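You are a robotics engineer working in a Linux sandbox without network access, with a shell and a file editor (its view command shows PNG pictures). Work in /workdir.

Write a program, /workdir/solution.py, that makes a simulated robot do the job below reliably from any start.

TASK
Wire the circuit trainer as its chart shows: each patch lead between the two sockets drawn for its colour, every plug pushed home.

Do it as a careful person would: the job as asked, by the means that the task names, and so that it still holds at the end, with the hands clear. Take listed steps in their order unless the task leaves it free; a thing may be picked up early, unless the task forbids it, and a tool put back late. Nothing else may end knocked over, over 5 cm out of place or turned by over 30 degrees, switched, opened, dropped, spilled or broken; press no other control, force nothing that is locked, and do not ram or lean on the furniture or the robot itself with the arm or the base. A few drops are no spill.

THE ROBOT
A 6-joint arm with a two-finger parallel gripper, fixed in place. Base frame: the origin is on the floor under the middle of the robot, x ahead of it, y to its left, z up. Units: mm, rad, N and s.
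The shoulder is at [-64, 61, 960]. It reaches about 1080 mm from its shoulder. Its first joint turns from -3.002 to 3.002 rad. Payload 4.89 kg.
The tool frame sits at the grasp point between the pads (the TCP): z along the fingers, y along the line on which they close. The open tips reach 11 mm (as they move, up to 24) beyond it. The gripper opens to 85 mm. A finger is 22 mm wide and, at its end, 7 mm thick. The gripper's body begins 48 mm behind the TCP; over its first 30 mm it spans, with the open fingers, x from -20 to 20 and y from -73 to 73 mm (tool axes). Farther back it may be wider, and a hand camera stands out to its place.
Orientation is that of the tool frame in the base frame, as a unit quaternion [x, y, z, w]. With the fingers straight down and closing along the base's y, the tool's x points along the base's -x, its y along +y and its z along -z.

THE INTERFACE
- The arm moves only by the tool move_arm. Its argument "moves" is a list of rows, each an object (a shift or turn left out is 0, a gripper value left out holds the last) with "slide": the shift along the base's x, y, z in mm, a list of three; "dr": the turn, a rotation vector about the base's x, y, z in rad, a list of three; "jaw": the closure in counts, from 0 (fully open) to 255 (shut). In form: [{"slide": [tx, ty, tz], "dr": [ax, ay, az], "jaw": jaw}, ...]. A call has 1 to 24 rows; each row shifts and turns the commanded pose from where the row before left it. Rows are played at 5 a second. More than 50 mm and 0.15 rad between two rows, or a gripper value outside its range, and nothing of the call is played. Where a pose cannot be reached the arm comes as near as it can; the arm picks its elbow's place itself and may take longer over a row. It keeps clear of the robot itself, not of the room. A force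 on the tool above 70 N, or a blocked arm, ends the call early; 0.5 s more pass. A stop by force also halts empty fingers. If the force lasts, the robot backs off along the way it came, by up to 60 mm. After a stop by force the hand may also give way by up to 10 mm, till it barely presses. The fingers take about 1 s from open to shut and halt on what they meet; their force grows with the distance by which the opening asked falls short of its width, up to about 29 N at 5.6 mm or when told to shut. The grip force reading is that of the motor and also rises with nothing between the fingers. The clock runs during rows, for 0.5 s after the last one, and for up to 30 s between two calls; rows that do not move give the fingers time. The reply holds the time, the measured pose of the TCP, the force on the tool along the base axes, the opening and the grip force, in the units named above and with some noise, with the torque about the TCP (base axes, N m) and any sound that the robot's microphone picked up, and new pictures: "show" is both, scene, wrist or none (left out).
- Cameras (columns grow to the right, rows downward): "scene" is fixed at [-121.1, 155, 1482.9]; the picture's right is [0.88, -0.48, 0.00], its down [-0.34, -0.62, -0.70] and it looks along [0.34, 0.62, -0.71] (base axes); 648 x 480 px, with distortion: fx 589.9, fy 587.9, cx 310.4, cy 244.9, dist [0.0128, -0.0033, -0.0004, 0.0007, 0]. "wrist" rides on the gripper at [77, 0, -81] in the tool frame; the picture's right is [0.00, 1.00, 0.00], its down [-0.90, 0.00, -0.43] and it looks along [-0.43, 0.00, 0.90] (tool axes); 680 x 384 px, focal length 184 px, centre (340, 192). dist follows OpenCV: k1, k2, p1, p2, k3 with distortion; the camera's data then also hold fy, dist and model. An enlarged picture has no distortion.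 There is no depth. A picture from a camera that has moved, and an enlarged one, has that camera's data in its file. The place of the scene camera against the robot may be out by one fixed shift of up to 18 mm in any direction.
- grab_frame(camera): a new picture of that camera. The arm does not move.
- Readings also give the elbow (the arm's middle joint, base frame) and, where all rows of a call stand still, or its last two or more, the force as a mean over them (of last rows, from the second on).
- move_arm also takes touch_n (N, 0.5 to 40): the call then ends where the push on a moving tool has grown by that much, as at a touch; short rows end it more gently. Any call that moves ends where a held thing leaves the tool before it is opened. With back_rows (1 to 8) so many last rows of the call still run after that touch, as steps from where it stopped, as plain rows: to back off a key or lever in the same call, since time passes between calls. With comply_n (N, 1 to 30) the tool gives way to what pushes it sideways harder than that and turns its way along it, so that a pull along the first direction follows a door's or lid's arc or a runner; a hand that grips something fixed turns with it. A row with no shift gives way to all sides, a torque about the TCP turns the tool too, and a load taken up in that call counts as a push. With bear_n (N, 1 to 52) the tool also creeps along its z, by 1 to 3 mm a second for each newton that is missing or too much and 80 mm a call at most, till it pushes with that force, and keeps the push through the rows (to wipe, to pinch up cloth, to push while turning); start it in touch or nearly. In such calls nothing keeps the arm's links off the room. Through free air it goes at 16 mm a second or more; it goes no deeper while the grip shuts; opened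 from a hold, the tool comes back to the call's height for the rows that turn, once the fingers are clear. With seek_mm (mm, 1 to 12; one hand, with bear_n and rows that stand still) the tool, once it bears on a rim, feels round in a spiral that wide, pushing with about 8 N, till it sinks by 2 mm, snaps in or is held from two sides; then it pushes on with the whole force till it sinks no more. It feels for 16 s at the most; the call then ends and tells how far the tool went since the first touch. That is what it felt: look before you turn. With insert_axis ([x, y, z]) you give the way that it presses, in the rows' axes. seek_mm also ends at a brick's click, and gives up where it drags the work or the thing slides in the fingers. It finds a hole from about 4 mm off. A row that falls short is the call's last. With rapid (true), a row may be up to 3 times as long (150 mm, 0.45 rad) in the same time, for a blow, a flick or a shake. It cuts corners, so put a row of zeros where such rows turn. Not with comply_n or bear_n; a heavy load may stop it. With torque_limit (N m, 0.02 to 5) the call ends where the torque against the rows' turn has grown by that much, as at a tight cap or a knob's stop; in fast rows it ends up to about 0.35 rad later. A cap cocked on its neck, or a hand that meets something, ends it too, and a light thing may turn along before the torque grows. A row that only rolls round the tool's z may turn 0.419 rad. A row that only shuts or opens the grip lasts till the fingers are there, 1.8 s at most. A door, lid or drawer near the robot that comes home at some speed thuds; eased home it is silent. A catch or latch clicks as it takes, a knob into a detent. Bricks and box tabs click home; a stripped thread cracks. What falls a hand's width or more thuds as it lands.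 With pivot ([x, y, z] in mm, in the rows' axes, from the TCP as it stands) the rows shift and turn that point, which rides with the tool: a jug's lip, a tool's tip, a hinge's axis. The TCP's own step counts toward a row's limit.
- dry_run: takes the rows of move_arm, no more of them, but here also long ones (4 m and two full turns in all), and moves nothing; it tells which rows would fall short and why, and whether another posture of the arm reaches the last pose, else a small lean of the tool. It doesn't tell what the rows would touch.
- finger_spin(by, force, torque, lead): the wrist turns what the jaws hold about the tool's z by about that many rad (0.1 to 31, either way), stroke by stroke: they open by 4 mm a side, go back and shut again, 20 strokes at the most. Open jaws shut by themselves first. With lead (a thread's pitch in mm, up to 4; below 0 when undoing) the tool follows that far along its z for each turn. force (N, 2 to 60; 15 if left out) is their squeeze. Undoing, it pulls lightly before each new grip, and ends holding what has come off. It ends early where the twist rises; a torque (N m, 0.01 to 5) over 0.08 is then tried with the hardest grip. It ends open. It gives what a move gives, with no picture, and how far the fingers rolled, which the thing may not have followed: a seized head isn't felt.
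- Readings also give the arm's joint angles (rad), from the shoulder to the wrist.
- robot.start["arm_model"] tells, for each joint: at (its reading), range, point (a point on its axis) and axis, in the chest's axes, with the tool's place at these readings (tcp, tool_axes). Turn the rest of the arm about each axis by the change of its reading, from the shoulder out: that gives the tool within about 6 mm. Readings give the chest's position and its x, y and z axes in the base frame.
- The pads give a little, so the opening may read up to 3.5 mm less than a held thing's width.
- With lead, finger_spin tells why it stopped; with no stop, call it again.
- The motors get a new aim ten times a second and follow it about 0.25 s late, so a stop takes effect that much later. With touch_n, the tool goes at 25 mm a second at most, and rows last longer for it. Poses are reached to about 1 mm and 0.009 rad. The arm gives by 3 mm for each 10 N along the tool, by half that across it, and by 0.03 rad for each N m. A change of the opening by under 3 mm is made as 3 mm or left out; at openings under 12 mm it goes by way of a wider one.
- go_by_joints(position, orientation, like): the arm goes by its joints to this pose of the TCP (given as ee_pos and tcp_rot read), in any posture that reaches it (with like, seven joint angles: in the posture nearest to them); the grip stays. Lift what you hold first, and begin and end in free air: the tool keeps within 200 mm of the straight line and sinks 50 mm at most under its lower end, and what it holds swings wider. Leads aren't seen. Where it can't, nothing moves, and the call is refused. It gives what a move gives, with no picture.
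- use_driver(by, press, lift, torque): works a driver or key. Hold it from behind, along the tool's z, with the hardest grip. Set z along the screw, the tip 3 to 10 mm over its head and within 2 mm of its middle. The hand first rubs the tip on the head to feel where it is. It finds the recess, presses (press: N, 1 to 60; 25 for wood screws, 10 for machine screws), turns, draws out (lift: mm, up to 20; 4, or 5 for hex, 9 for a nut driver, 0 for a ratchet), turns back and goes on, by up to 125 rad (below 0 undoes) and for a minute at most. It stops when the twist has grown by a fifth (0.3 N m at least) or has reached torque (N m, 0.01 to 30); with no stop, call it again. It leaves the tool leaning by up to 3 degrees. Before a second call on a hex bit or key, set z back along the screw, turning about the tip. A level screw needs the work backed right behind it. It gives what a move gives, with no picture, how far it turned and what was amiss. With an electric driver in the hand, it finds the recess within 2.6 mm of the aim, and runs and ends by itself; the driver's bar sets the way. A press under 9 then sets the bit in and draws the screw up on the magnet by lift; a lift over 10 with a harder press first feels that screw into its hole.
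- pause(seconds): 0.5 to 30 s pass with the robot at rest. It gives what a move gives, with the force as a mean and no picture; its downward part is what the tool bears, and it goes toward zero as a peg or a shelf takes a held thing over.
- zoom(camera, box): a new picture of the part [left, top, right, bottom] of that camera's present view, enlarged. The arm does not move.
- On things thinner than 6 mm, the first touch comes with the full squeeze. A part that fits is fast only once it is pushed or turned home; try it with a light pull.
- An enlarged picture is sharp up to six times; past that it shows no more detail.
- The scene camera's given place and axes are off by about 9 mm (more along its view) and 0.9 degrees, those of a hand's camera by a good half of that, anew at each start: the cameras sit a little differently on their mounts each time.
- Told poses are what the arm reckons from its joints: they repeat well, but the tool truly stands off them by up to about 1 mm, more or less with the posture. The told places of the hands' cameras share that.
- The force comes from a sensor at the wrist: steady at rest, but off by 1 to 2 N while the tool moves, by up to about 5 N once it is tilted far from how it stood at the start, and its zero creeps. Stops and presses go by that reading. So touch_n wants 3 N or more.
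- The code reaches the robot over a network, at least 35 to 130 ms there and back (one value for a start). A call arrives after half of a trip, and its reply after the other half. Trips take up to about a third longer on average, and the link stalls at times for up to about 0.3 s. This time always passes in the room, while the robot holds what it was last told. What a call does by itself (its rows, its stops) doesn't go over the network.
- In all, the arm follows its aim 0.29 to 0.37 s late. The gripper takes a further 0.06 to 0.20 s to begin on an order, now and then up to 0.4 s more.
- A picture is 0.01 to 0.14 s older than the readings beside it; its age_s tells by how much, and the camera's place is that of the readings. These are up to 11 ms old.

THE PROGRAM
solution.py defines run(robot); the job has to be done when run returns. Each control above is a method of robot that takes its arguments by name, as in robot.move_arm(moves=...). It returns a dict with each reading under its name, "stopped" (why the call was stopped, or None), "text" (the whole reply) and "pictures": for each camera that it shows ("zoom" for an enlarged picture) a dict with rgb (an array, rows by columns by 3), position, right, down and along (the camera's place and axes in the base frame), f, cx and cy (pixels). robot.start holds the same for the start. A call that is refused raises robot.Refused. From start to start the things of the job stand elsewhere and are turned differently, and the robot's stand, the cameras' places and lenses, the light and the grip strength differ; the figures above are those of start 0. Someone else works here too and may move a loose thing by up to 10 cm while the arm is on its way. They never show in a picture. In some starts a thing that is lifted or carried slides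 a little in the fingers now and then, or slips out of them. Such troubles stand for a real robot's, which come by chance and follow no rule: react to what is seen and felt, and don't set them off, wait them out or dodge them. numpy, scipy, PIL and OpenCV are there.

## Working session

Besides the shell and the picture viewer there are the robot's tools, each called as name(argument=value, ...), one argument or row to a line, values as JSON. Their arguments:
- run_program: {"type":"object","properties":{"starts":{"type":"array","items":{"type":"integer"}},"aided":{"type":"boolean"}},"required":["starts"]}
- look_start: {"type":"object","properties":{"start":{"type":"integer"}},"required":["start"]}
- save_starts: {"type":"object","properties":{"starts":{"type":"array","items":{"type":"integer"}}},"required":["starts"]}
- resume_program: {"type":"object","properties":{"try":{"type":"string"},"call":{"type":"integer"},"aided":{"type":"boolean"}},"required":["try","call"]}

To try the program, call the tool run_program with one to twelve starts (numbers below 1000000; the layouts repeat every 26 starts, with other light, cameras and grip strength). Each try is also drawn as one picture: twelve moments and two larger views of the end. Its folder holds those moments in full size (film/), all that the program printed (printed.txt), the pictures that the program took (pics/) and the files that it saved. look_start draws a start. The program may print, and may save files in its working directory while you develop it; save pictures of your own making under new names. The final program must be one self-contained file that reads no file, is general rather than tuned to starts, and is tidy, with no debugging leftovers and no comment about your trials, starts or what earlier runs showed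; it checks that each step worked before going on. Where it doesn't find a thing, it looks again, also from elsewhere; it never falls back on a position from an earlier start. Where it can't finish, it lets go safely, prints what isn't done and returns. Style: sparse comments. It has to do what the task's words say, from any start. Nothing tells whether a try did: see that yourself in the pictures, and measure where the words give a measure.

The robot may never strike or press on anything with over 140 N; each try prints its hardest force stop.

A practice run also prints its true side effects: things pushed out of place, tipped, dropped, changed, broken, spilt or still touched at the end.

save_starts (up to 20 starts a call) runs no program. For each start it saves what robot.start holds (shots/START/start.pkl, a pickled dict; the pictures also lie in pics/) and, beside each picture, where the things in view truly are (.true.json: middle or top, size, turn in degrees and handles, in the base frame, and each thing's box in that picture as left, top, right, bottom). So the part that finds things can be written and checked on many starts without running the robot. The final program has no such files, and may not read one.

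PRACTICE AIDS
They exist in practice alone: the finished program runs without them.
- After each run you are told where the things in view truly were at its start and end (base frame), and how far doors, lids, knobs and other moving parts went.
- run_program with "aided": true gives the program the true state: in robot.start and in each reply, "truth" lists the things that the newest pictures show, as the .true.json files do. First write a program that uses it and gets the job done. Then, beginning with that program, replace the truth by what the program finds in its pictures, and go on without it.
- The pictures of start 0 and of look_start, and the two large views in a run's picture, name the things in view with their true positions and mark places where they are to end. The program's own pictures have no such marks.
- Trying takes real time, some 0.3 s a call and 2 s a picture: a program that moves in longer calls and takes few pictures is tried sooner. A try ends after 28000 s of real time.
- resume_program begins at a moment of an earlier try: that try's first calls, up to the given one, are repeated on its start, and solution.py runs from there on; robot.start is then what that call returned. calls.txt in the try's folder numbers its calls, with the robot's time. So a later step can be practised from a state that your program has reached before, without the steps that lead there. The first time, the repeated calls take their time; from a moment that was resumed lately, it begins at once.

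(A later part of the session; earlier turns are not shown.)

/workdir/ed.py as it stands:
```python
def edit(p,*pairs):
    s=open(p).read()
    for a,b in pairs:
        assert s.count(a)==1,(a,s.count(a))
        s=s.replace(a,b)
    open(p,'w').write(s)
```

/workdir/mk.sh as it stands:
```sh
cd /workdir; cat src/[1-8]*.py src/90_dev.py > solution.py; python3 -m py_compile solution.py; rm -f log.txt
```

```bash
cd /workdir && sed -n 1,330p src/60_job.py
```

```text
# ---------------------------------------------------------------- the job

PATIENCE = 18  # rounds without progress
CARRY_Z, CLEAR_Z, HOIST_Z = 130.0, 190.0, 395.0
DROP, DROOP = 350.0, 70.0  # a hoisted lead hangs this far below and behind the hand
SNUG_GAP, HOME_GAP, LOOSE_GAP = 0.6, 1.25, 7.0  # within these a plug needs no second push, is home, stays in
SOCKET_VIEWS = (((-150, 0, 260), (0, 0.6, 0)), ((-100, 130, 150), (-0.6, 0.6, 0)), ((-60, 130, 100), (0, 0.5, 0)),
                ((-100, -90, 150), (0.5, 0.7, 0)), ((-60, -110, 100), (0, 0.5, -0.3)), ((-100, 0, 130), (0, 0.7, 0.4)))
SURVEY_POINTS = ((-110, 0, 290), (-110, 150, 290), (-100, -90, 240), (-50, 40, 300))


def under_loop(point, sockets):
    """Whether a point on the table lies under the loop of a lead between two sockets."""
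    ys = SOCKETS[sockets, 1]
    return ((point[1] - ys.mean()) / (np.ptp(ys) / 2 + 15)) ** 4 + (point[0] / 172) ** 4 < 1


class Job:
    """Each lead is lifted clear of the others and wired on top of them, so that none is threaded through another."""

    def __init__(self, robot):
        self.robot = robot
        self.arm = Arm(robot)
        self.wiring = {}
        self.seated = set()  # sockets that hold their plug
        self.home = set()  # those in which it was last seen fully in
        self.idle = 0  # rounds since the last progress
        self.done = False
        self.holding = False
        self.trouble = None
        self.overview = None
        self.loose = {}
        self.setbacks = []
        self.redone = []  # sockets whose plug was pulled out again

    def colour_of(self, socket):
        return next(colour for colour, sockets in self.wiring.items() if socket in sockets)

    def free_sockets(self, colour):
        return [socket for socket in self.wiring[colour] if socket not in self.seated]

    def note(self, socket, gap):
        """Keep what was seen at a socket; True if its plug is home."""
        for sockets, limit in ((self.seated, LOOSE_GAP), (self.home, HOME_GAP)):
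            sockets.discard(socket)
            if gap < limit:
                sockets.add(socket)
        return socket in self.home

    def covered(self, point):
        return any(under_loop(point, self.wiring[colour]) for colour in COLOURS if not self.free_sockets(colour))

    def trapped(self, colour, point):
        """Whether a point of a lead lies under a finished loop; a lead that is begun lies on top of them."""
        return len(self.free_sockets(colour)) == 2 and self.covered(point)

    def far_end(self, plug):
        """Where the other plug of a lead is, as far as is known."""
        ends = [HOMES[socket] for socket in self.wiring[plug.colour] if socket in self.seated]
        ends += [other.centre for other in self.loose.get(plug.colour, ()) if other is not plug]
        return (ends + [plug.centre])[0]

    def fixtures(self):
        return np.concatenate([TRAINER_EDGES] + [HOMES[socket] + PLUG_CORNERS for socket in self.seated])

    def setbacks_near(self, point, radius):
        return sum(np.linalg.norm((point - other)[:2]) < radius for other in self.setbacks)

    # Looking

    def spot_trainer(self):
        """Place the bench frame roughly, drawing the hand back for other views if need be."""
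        arm = self.arm
        arm.frame = BASE
        x, y, z = self.robot.start["ee_pos"]
        drawn_back = 400 * ahead(np.arctan2(y, x)) + (z + 80) * Z
        heading = arm.angles[0]
        for swing in (None, 0.0, 0.4, -0.4):
            if swing is not None:
                arm.go(turn(Z, swing) @ drawn_back, angles=(heading + swing, 0.3, 0), rest=1)
            for camera in ("scene", "wrist"):
                score, frame = find_trainer(View(self.robot.grab_frame(camera=camera)["pictures"][camera]))
                log("trainer", camera, score)
                if score > 0.75:
                    arm.frame = frame
                    return
        raise Trouble("the trainer is not in sight")

    def measure_bench(self):
        """Fit the bench frame to the sockets; the hand stays high until it has seen the whole row."""
        arm, sightings = self.arm, []
        for (x, y, z), angles in 2 * SOCKET_VIEWS:
            arm.go((x, y, max(z, 150) if sightings else 260), angles=angles, opening=85, rest=1)
            if sightings and z < 150 and arm.go((x, y, z), touch_n=10, rest=1):
                raise Trouble("the hand met something")
            view = arm.look()
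            seen = find_sockets(view, 24 if sightings else 100)
            log("sockets", len(seen))
            if len(seen) >= 4:
                frame, mount, miss = calibrate(sightings + [(view.picture, seen)], arm.frame, arm.mount)
                log("bench", frame.origin, frame.yaw, mount, miss)
                if miss < 0.4 and np.linalg.norm(mount[:3]) < 30:
                    arm.frame, arm.mount = frame, mount
                    if sightings or {0, len(SOCKETS) - 1} <= set(seen):
                        sightings.append((view.picture, seen))
            if len(sightings) == len(SOCKET_VIEWS):
                return
        if len(sightings) < 4:
            raise Trouble("the sockets could not be located")

    def study_chart(self):
        """Read the chart until two readings agree."""
        readings = []
        for position in ((-70, 0, 460), (-60, 40, 430), (-100, -40, 460), (-130, 0, 400), (-40, 0, 400)):
            self.arm.go(position, angles=(0, 0.85, 0), rest=1)
            wiring = read_chart(self.arm.look([[x, y, z] for x, z in ((110, 100), (230, 450)) for y in (-300, 300)]))
            log("chart", wiring is not None)
            if wiring and wiring in readings:
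                self.wiring = wiring
                return
            readings.append(wiring)
        raise Trouble("the chart could not be read")

    def survey(self, position):
        """Find the loose plugs, and check the sockets that do not look as expected."""
        arm = self.arm
        self.rise()
        arm.go(position, angles=(0, 0, 0), opening=24, rest=1)
        views = [arm.look(lattice((-300, 60), (-30 * side, 460 * side), (0,))) for side in (1, -1)]
        backs = HOMES[:, None] + lattice(range(-16, 1, 4), (0,), (3,))
        shares = np.max([[view.sample(share, backs).mean(1) for share in cv2.split(lead_maps(view.rgb))]
                         for view in views], 0)
        for socket in range(len(SOCKETS)):
            if (shares[COLOURS.index(self.colour_of(socket)), socket] > 0.5) != (socket in self.seated):
                log("  doubt!", socket, shares[COLOURS.index(self.colour_of(socket)), socket])
                self.check_socket(socket)
                self.rise()
        self.overview = Leads(views, self.seated)
        found = self.overview.plugs([colour for colour in COLOURS if self.free_sockets(colour)])
        for plugs in found.values():
            plugs.sort(key=lambda plug: 0.15 * self.setbacks_near(plug.centre, 25) - plug.score)
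        for colour, plugs in found.items():
            if not plugs and len(self.free_sockets(colour)) == 1:
                plugs.append(Plug(colour, np.array([-180, SOCKETS[self.wiring[colour], 1].mean(), HALF]), 0.0))
        self.loose = {colour: plugs[:len(self.free_sockets(colour))] for colour, plugs in found.items() if plugs}

    def inspect(self, spot, field):
        """The leads in a field of points, seen from three sides of a spot."""
        arm = self.arm
        for middle in np.linspace((min(spot[0], -50), spot[1], 160), (-100, 0, 160), 11):
            stations = [(middle + (-50, 110, 0), (0, 0.3, 0)), (middle + (-50, -110, 0), (0, 0.3, 0)),
                        (middle + (55, 0, 0), (0, 0, 0))]
            if all(arm.reaches(*station) for station in stations):
                break
        views = []
        for position, angles in stations:
            arm.go(position, angles=angles, rest=1)
            views.append(arm.look(field))
        return Leads(views, self.seated)

    def gap(self, socket):
        """How far the right plug stands out of a socket, infinity if it is not in it."""
        view = self.arm.look(HOMES[socket] + [[-45, 0, 0], [25, 0, 0]])
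        return CloseUp(view, self.colour_of(socket), HOMES[socket], np.eye(3)).gap()

    # Planning

    def order_costs(self):
        """For each lead taken next, the least trouble to come from leads under loops or under each other."""
        untouched = [colour for colour in self.loose if len(self.free_sockets(colour)) == 2]
        over = {colour: set().union(*map(self.overview.lying_over, self.loose[colour])) for colour in untouched}
        under = {(first, later): {k for k, plug in enumerate(self.loose[later]) if self.covered(plug.centre)
                                  or first != later and under_loop(plug.centre, self.wiring[first])}
                 for first, later in product(untouched, repeat=2)}
        costs = {}
        for order in permutations(untouched) if untouched else ():
            cost = sum((0, 1, 7)[len(set().union(*(under[first, later] for first in order[:k + 1])))]
                       + 2 * bool(over[later] & set(order[k:])) for k, later in enumerate(order))
            costs[order[0]] = min(cost, costs.get(order[0], np.inf))
        return {colour: cost - min(costs.values()) for colour, cost in costs.items()}

    def choose(self):
        """The plug to take next: that of a lead that is begun, or else one that lies free and on top."""
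        order_costs, options = self.order_costs(), []
        for colour, plugs in self.loose.items():
            for plug in plugs:
                grip = Grip(*Hold.usual(0.0).hand(plug.centre, plug.heading), 20)
                cost = order_costs.get(colour, -7) + 3 * self.trapped(colour, plug.centre)
                cost += 3 * grip.blockage(self.overview, colour) + 2 * (1 - plug.score)
                options.append((cost + self.setbacks_near(plug.centre, 25) + (not grip.clears(self.fixtures())), plug))
            log("   ", colour, order_costs.get(colour), [round(o[0], 1) for o in options[-len(plugs):]])
        if not options:
            raise Trouble("no loose plug is in sight")
        return min(options, key=lambda option: option[0])[1]

    def clutter(self, colour, places):
        """How much of the other leads lies about a plug at each x, y and heading."""
        ground = lattice(range(-30, 26, 3), range(-20, 21, 3), (3,))
        shares, seen = self.overview.shares(np.array([(x, y, 0) + ground @ turn(Z, h).T for x, y, h in places]))
        return (np.delete(shares, COLOURS.index(colour), 2).sum(2) + ~seen).mean(1)

    def plan_landing(self, socket, tilt):
        """Cost and place for setting down the far end of a lead whose near end goes to a socket."""
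        arm, colour = self.arm, self.colour_of(socket)
        side = np.sign(SOCKETS[self.wiring[colour], 1].mean() - SOCKETS[socket, 1])
        places = []
        for length, angle, way in product((170, 200, 230, 260), np.arange(0.35, 1.4, 0.1), (1, -1)):
            spot = SOCKETS[socket] - 50 * X - length * ahead(-way * angle)
            if -262 < spot[0] < -130 and not self.covered(spot + 25 * X):
                cost = abs(length - 215) / 150 + 0.3 * abs(angle - 0.7) + 0.7 * (way != side)
                places.append((*spot[:2], way * (2.05 - 0.3 * angle), cost))
        best = (np.inf, None)
        for (x, y, lie, cost), clutter in zip(places, self.clutter(colour, [p[:3] for p in places]) if places else ()):
            position, angles = Hold.usual(0.3).hand(np.array([x, y, HALF]), lie)
            cost += 15 * clutter + (abs(arm.wound(position, angles) - arm.wound(position, (0, 0, 0))) > np.pi)
            reached = arm.reaches((x + DROOP, y, HOIST_Z), (0, tilt, 0)) and arm.posture(position, *angles)[0] > 30
            if cost < best[0] and reached:
                best = (cost, (x, y))
        return best

    def socket_roll(self, hold, socket):
        """The least roll at which the arm reaches a socket, or None."""
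        for roll in (0, -0.1, 0.1, -0.2, 0.2, -0.3, 0.3):
            position, angles = hold.hand(HOMES[socket], 0, roll)
            if all(self.arm.reaches(position + shift, angles) for shift in (8 * X, 50 * Z)):
                return roll
        return None

    def socket_grips(self, socket):
        """Grips on a plug that is home in a socket, the most upright first."""
        holds = [Hold.usual(tilt) for tilt in (0.15, 0.3, 0.45, 0.6)]
        rolls = [self.socket_roll(hold, socket) for hold in holds]
        grips = [Grip(*hold.hand(HOMES[socket], 0, roll), 20, abs(roll), HOMES[socket])
                 for hold, roll in zip(holds, rolls) if roll is not None]
        if not grips:
            raise Trouble("a socket is out of reach")
        return sorted(grips, key=lambda grip: grip.cost)

    def possible(self, grip):
        return grip.clears(self.fixtures()) and all(self.arm.reaches(grip.away(d), grip.angles) for d in (0, APPROACH))

    def body_grips(self, plug, socket):
        tilts = set()
        for cost, tilt, roll, skew in LEANS:
            angles = (plug.heading + skew, tilt, roll)
            axes = attitude(*angles)
            hold = Hold.usual(tilt + plug.pitch)
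            if tilt in tilts or not self.possible(Grip(plug.centre - axes @ hold.offset, angles, 18)):
                continue
            tilts.add(tilt)
            cost += 1.5 * (not hold.fit_to_push or self.socket_roll(hold, socket) is None) + 0.3 * (hold.tilt < 0.1)
            for back, side, opening, floor in product((0, 5, 10), (0, -2, 2), (23, 18), (1, 4)):
                if abs(side) < opening / 2 - 7:
                    position = plug.centre - axes @ (Hold.usual(hold.tilt, back).offset + side * Y)
                    extra = 0.04 * back + 0.05 * abs(side) + 0.03 * (23 - opening) + 0.05 * floor
                    yield Grip(position, angles, opening, cost + extra, plug.centre).keep_above(floor)

    def cable_grips(self, path, skipped=0.0):
        """Grips along a cable whose path begins some way from its loose plug."""
        leans = [(0, 0), (0.3, 0)]
        if self.idle > 2:  # askew, the hand can lean out farther
            leans += [(0.55, 0.7), (0.55, -0.7)]
        for k, (point, heading) in list(enumerate(path))[2::2]:
            for (tilt, skew), swing in product(leans, (0, np.pi)):
                angles = (heading + swing + skew, tilt, 0)
                position = point - (TIPS - 6) * attitude(*angles)[:, 2]
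                cost = 1.9 + 0.04 * k + tilt + 4 * abs(skew) + 0.1 * swing
                tail = BODY + BOOT + skipped + 6 * (k + 1)
                yield Grip(position, angles, 15 + 30 * abs(skew), cost, point, tail, swing).keep_above(0.5)

    def plan_pick(self, rough, socket):
        """A plug's exact pose and the best grip on it or its cable; a hidden one is sought from its seated end."""
        behind = 165 if self.trapped(rough.colour, rough.centre) else 115
        leads = self.inspect(rough.centre, rough.centre + lattice((-behind, 45), (-60, 60), (0,)) @ rough.axes.T)
        plug = leads.locate(rough)
        if plug and plug.score > 0.4:
            grips = [*self.body_grips(plug, socket), *self.cable_grips(leads.cable(plug))]
        elif self.idle and len(self.free_sockets(rough.colour)) == 1:
            plug, seated = rough, Plug(rough.colour, self.far_end(rough), 0.0)
            leads = self.inspect(seated.centre - 110 * X, seated.centre + lattice((-270, 0), (-220, 220), (0,)))
            path = [(point, heading + np.pi) for point, heading in leads.cable(seated, 45)]
            log("  traced!", len(path), path[-1:])
            grips = self.cable_grips(path[:15:-1], CABLE - 6 * len(path))
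        else:
            raise Trouble("the plug is not where it was")
        others = [other.centre + PLUG_TOP @ other.axes.T for plugs in self.loose.values() for other in plugs
                  if np.linalg.norm((other.centre - plug.centre)[:2]) > 8 and other is not rough]
        best = None
        for grip in sorted(grips, key=lambda g: g.cost):
            if best and grip.cost > best.cost:
                break
            if self.possible(grip):
                grip.cost += 15 * grip.blockage(leads, plug.colour) + 4 * self.trapped(plug.colour, grip.spot)
                grip.cost += self.setbacks_near(grip.spot, 12)
                grip.cost += 1.5 * any(not grip.clears(points, 0.5) for points in others)
                if best is None or grip.cost < best.cost:
                    best = grip
        if best is None:
            raise Trouble("no way to take the plug")
        return plug, best

    # Handling leads

    def take(self, grip, colour):
        """Shut the fingers on a lead; gives the grip that they end with."""
        arm = self.arm
        arm.go(grip.away(APPROACH), angles=grip.angles, opening=grip.opening, rest=1)
        view = arm.look(grip.spot + lattice((-40, 40), (-40, 40), (0,)))
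        near = grip.spot + lattice(range(-6, 7, 2), (-1.5, 0, 1.5), (0,)) @ turn(Z, grip.angles[0]).T
        own = view.sample(lead_maps(view.rgb)[..., COLOURS.index(colour)].copy(), near[None]).mean()
        log("  there", own)
        if own < 0.15:
            raise Trouble("the lead has been moved")
        arm.go(grip.away(45))
        arm.go(grip.position, touch_n=6, step=10)
        if (grip.position - arm.position) @ grip.axes[:, 2] > 3:
            log("  touched at!", arm.position - grip.position, arm.force)
            raise Trouble("the fingers met something")
        self.holding = True
        arm.go(opening=0, rest=1, pressing=True)
        if not grip.tail and arm.width > 2 * HALF + 0.4:
            log("  again!", arm.width)
            grip = self.square_up(grip)
        log("  gripped", arm.width, arm.reply["grasp_force"], arm.force, arm.position - grip.position)
        if arm.width < (0.5 if grip.tail else 7):
            raise Trouble("the fingers shut on nothing")
        return grip
```

```bash
cd /workdir && sed -n 331,650p src/60_job.py
```

```text
    def square_up(self, grip):
        """Shut again on a plug that sits askew, with the hand rolled if it is held by its edges."""
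        arm, planned = self.arm, grip
        for roll in (0.3, -0.3) if arm.width > 13 else (planned.angles[2],):
            again = planned.moved(planned.spot, (*planned.angles[:2], roll), arm.width + 5).keep_above(0.5)
            if self.possible(again):
                grip = again
                arm.go(opening=grip.opening)
                arm.go(grip.position, angles=grip.angles, touch_n=6)
                arm.go(opening=0, rest=1, pressing=True)
                log("  regrip", roll, arm.width, arm.position - grip.position, grip.position - planned.position)
                if arm.width < 13:
                    break
        return grip

    def carry(self, *waypoints, **options):
        """Move with a lead in the hand; False if it catches."""
        width = self.arm.width
        stopped = self.arm.go(*waypoints, touch_n=6, step=20, **options)
        if self.arm.width < 7 < width or "left the tool" in str(self.arm.reply["stopped"]):
            raise Trouble("the lead slipped out")
        if stopped: log("  caught!", self.arm.position, self.arm.force, self.arm.reply["stopped"])  # DEV
        return not stopped

    def lift(self, plug, grip):
        """Raise a lead from the table, drawing it out first if its plug lies under a loop."""
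        point = grip.away(50)
        waypoints = [point]
        if grip.tail and self.trapped(plug.colour, plug.centre):
            point = point - grip.tail * ahead(grip.angles[0] - grip.swing)
            point[0] = max(point[0], TABLE_LOW[0] + 30)
            waypoints.append(point)
        if not self.carry(*waypoints, (np.clip(point[0] + 20, -250, -70), point[1], CARRY_Z)):
            raise Trouble("the lead is caught")

    def hoist(self, angles):
        """Raise a lead until it hangs clear of the table."""
        arm = self.arm
        spots = lattice(range(-200, -129, 10), range(-400, 401, 10), (HOIST_Z,))
        for spot in spots[np.argsort(np.linalg.norm(spots - (-130, *arm.target[1:]), axis=1))]:
            if arm.reaches(spot, angles):
                if not self.carry(spot, angles=angles):
                    raise Trouble("the lead is caught")
                return

    def land(self, hold, socket):
        """Stand the hanging plug on the table, and let it lie down while the hand comes before the socket."""
        arm, angles = self.arm, (0, hold.tilt, 0)
        spot = self.plan_landing(socket, hold.tilt)[1]
        log("  land at", spot)
        if spot is not None:
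            arm.go((spot[0] + DROOP, spot[1], HOIST_Z), angles=angles, step=20, rest=8)
            arm.go((*arm.target[:2], DROP + 5), step=15)
        far_end = arm.target * (1, 1, 0) - DROOP * X
        arm.go((-100, SOCKETS[socket, 1], CARRY_Z), angles=angles, step=15)
        return far_end

    def lay_down(self, plug, grip, far_end):
        """Put a lead down again so that its plug lies free and points away from the other end."""
        arm, tail = self.arm, max(grip.tail, 70)
        here = arm.target
        side = np.sign(here[1] + tail * np.sin(arm.angles[0] - arm.frame.yaw - grip.swing) - far_end[1])
        places = lattice(range(-250, -109, 14), here[1] + np.arange(-150, 151, 15), np.linspace(-1.5, 1.5, 9))
        costs = 20 * self.clutter(plug.colour, places) + np.linalg.norm(places[:, :2] - here[:2], axis=1) / 200
        costs += 0.3 * np.abs(places[:, 2] - 1.2 * side)
        for k, (x, y, heading) in enumerate(places):
            line = (x, y, 0) + np.outer((25, 0, -tail), ahead(heading))
            costs[k] += 3 * any(self.covered(point + 20 * X) for point in line) + self.setbacks_near(line[1], 30)
            costs[k] += 5 * (np.linalg.norm(line[2] - far_end) > 310 - tail)
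            costs[k] += 9 * (line[2, 0] < TABLE_LOW[0] + 15 or np.abs(line[:, 1]).max() > TABLE_HIGH[1] - 60)
        for x, y, heading in places[np.argsort(costs)]:
            angles = (heading + grip.swing, grip.angles[1] + plug.pitch * (not grip.tail), 0)
            goal = grip.moved((x, y, HALF) - grip.tail * ahead(heading), angles, 23).keep_above(3)
            if self.possible(goal):
                log("  lay down at", x, y, heading, "from", here, far_end)
                if self.carry((*goal.position[:2], CARRY_Z), angles=angles):
                    self.carry(goal.position)
                break
        self.let_go()

    def let_go(self):
        """Lower what may be held, open, and lift the hand clear."""
        arm = self.arm
        x, y, z = arm.target
        if self.holding and z > 45 and (x < -60 or z > 100):
            arm.go((np.clip(x, -250, -110), y, z), (np.clip(x, -250, -110), y, 35), touch_n=5, step=20)
        self.holding = False
        arm.go(opening=max(arm.width, 20) + 3)
        arm.go(arm.target - max(CARRY_Z - arm.target[2], 0) * arm.axes[:, 2], touch_n=6, step=20)

    def rise(self):
        """Lift the empty hand above the loops, twisting free of a lead that it has hooked."""
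        arm = self.arm
        heading = arm.angles[0] - arm.frame.yaw
        for twist in (0.9, -0.9, 1.6, -1.6):
            x, y, z = arm.target
            spots = np.linspace((x, y, CLEAR_Z), (-110, 0, CLEAR_Z), 12)
            spot = next((spot for spot in spots if arm.reaches(spot, arm.angles - arm.frame.yaw * X)), spots[-1])
            if z > CLEAR_Z - 5 or not arm.go(spot, touch_n=6, step=20):
                return
            log("  hooked!", arm.position, arm.force)
            arm.go((min(x, -90), y, 100), touch_n=6, step=20)
            arm.go(angles=(heading + twist, 0, 0), opening=40, touch_n=6)

    # Plugging in

    def line_up(self, colour, hold, socket):
        """Bring the pin before its socket and see how the plug sits in the hand; None if that will not do."""
        arm, expected = self.arm, hold
        for stations in [[(70, 55)]] + 3 * [[(28, 12), (12, 0)]]:
            roll = self.socket_roll(hold, socket)
            if roll is None or not hold.fit_to_push:
                log("  unfit!", hold.offset, hold.tilt, roll)
                return None
            closeups = []
            for gap, above in stations:
                position, angles = hold.hand(HOMES[socket] + (-PIN - gap, 0, above), 0, roll)
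                if arm.target[2] > position[2] + 25 and not self.carry((*position[:2], arm.target[2]), angles=angles):
                    return None
                if not self.carry(position, angles=angles, rest=1):
                    return None
                view = arm.look(arm.position + (hold.offset + np.outer((-34, 44), hold.axes[:, 0])) @ arm.axes.T)
                centre = arm.position + arm.axes @ expected.offset
                closeups.append(CloseUp(view, colour, centre, arm.axes @ expected.axes))
            shift, pitch, match = held_pose(closeups)
            log("  in hand", shift, np.degrees(pitch), match)
            if match < 0.8:
                return None
            before, hold = hold, Hold(expected.offset + expected.axes @ shift, expected.tilt + pitch)
            steady = np.linalg.norm(hold.offset - before.offset) < 4 and abs(hold.tilt - before.tilt) < 0.07
            if steady and len(stations) > 1:
                return hold if self.socket_roll(hold, socket) is not None else None
        return None

    def press(self, home):
        """Push the held plug home, and ease off."""
        arm = self.arm
        rest = arm.force  # DEV
        arm.go(home + 8 * X, step=4, rest=2, pressing=True)
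        log("  pushed", arm.position - home, arm.force - rest)
        arm.go((arm.position[0] + 1, *home[1:]), rest=1, pressing=True)

    def push_in(self, hold, socket):
        """True if the pin went into the socket far enough to stay."""
        arm = self.arm
        home, angles = hold.hand(HOMES[socket] + 0.5 * Z, 0, self.socket_roll(hold, socket))
        arm.go(home - (PIN + 9) * X, angles=angles, rest=1)
        arm.go(home - (PIN + 3) * X, step=3, rest=1, touch_n=9)
        rest = arm.force  # DEV
        home[1:] += (arm.target - arm.position)[1:]
        for _ in range(2):
            blocked = arm.go(home - 8 * X, touch_n=10, step=4) and arm.position[0] < home[0] - 11
            if not blocked:
                break
            log("  blocked", arm.position - home, arm.force - rest)
        if blocked:
            log("  missed!", arm.position - home, arm.force - rest)
            arm.go(bear_n=10, seek_mm=4, insert_axis=ahead(arm.frame.yaw).tolist(), rest=4)
            log("  sought", arm.position - home, arm.force - rest, arm.reply["stopped"])
            home[1:] = arm.position[1:]
        log("  entered", arm.position - home, arm.force - rest)
        if arm.position[0] > home[0] - 12:
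            self.press(home)
            gap = self.gap(socket)
            log("  held gap", gap)
            if gap < LOOSE_GAP:
                return True
        arm.go(home - (PIN + 14) * X, step=8, rest=1)
        return False

    def release(self):
        self.holding = False
        self.arm.go(opening=20)
        self.arm.go(self.arm.target - 50 * self.arm.axes[:, 2], rest=1)

    def seat(self, colour, hold, socket):
        """Plug in what is held; False if it is still in the hand."""
        for _ in range(3):
            hold = self.line_up(colour, hold, socket)
            if hold is None:
                return False
            if self.push_in(hold, socket):
                self.release()
                gap = self.gap(socket)
                log("  seated", gap, "!" * int(gap > HOME_GAP))
                if not self.note(socket, gap):
                    self.check_socket(socket)
                return True
        return False

    def check_socket(self, socket):
        """Look closely at a socket, and press its plug home if it stands out; True if it is home."""
        for presses, grip in enumerate((4 * self.socket_grips(socket))[:4]):
            gap = self.gap_from(grip, socket)
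            log("  check", socket, gap)
            if gap < (HOME_GAP if presses else SNUG_GAP):
                break
            if gap < PIN - 3 and presses < 3:
                if self.grip_in_socket(grip, gap):
                    self.press(grip.position)
                self.release()
        return self.note(socket, gap)

    def gap_from(self, grip, socket):
        self.arm.go(grip.away(50), angles=grip.angles, opening=grip.opening, rest=1)
        return self.gap(socket)

    def grip_in_socket(self, grip, gap):
        """Shut the fingers on a plug that stands out of its socket; False if they do not get there."""
        arm = self.arm
        arm.go(grip.position - gap * X, touch_n=6, step=10)
        if abs(arm.position[2] - grip.position[2]) > 3:
            return False
        arm.go(opening=0, rest=1, pressing=True)
        return arm.width > 7

    def unplug(self, socket):
        """Pull out a plug that will not go home, and lay it down to be taken anew."""
        arm, grip = self.arm, self.socket_grips(socket)[0]
        self.redone.append(socket)
        gap = self.gap_from(grip, socket)
        log(arm.reply["time_s"], "unplug! ->", socket, gap)
        if self.note(socket, gap) or gap > PIN - 3:
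            return
        if not self.grip_in_socket(grip, gap):
            self.release()
            return
        self.holding = True
        self.note(socket, np.inf)
        arm.go(grip.position - (PIN + 30) * X, step=5, rest=1)
        self.carry((-90, arm.target[1], CARRY_Z))
        plug = Plug(self.colour_of(socket), HOMES[socket], 0.0)
        self.lay_down(plug, grip, self.far_end(plug))

    def wire_one(self):
        arm = self.arm
        rough = self.choose()
        colour, free = rough.colour, self.free_sockets(rough.colour)
        socket = min(free, key=lambda s: self.plan_landing(s, 0.3)[0])
        log(arm.reply["time_s"], rough.colour, "->", socket, rough.centre, rough.heading, rough.score)
        try:
            plug, grip = self.plan_pick(rough, socket)
        except Trouble:
            self.setbacks.append(rough.centre)
            raise
        log("  plug", plug.centre, plug.heading, plug.pitch, plug.score, "grip", grip.position - plug.centre, np.array(grip.angles), grip.opening, grip.cost, "cable!" * (grip.tail > 0))
        self.setbacks.append(grip.spot)
        grip = self.take(grip, colour)
        hold = Hold((plug.centre - arm.position) @ arm.axes * (1, 0, 1), grip.angles[1] + plug.pitch)
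        far_end = self.far_end(rough)
        self.lift(plug, grip)
        square = not grip.tail and arm.width < 2 * HALF + 1
        log("  lifted", arm.width)
        if square and hold.fit_to_push and self.socket_roll(hold, socket) is not None:
            if len(free) == 2:
                self.hoist((0, max(grip.angles[1], 0), 0))
                far_end = self.land(hold, socket)
            if self.seat(colour, hold, socket):
                self.setbacks.pop()
                return
            self.carry((min(arm.target[0], -70), arm.target[1], CARRY_Z))
        log("  laying down!")
        self.lay_down(plug, grip, far_end)

    def attempt(self, *steps):
        """Do some steps; if one fails, say why and let go. True if all worked."""
        try:
            for step in steps:
                step()
            return True
        except (Trouble, self.robot.Refused) as trouble:
            log("  TROUBLE", trouble)
            self.trouble = trouble
        for _ in range(2):
            with suppress(Trouble, self.robot.Refused):
                self.let_go()
                break
        return False

    def advance(self):
        """Wire one more plug, or look at every socket when all seem to be in."""
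        self.survey(SURVEY_POINTS[self.idle // 2 % len(SURVEY_POINTS)])
        stuck = [socket for socket in self.seated - self.home if self.redone.count(socket) < 2]
        if stuck:
            self.unplug(stuck[0])
        elif len(self.seated) < len(SOCKETS):
            self.wire_one()
        else:
            self.done = all([self.check_socket(socket) for socket in range(len(SOCKETS))])

    def withdraw(self):
        self.rise()
        self.arm.go(SURVEY_POINTS[0], angles=(0, 0, 0), opening=85, rest=1)

    def run(self):
        if not any(self.attempt(self.spot_trainer, self.measure_bench, self.study_chart) for _ in range(3)):
            print(f"Nothing is wired: {self.trouble}.")
            return
        self.wire_all()

    def wire_all(self):
        most = len(self.seated)
        while not self.done and self.idle < PATIENCE:
            self.attempt(self.advance)
            self.idle = 0 if len(self.seated) > most else self.idle + 1
            most = max(most, len(self.seated))
        self.attempt(self.withdraw)
        self.arm.look(lattice((-250, 20), (-280, 280), (0,)))  # DEV
        for socket in range(len(SOCKETS)):
            if socket not in self.home:
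                print(f"Not done: the {self.colour_of(socket)} plug is not home in {socket_name(socket)}.")
        if self.done:
            print("All leads are wired as the chart shows, and every plug is home.")


def run(robot):
    Job(robot).run()
```

```bash
cd /workdir && python3 - <<'P'
from ed import edit
edit('src/60_job.py',("except (Trouble, self.robot.Refused) as trouble:","except (Trouble, self.robot.Refused, ValueError, cv2.error) as trouble:"))
P
sh mk.sh; mkdir -p old/v5; cp src/* old/v5/
```

```text
(no output)
```

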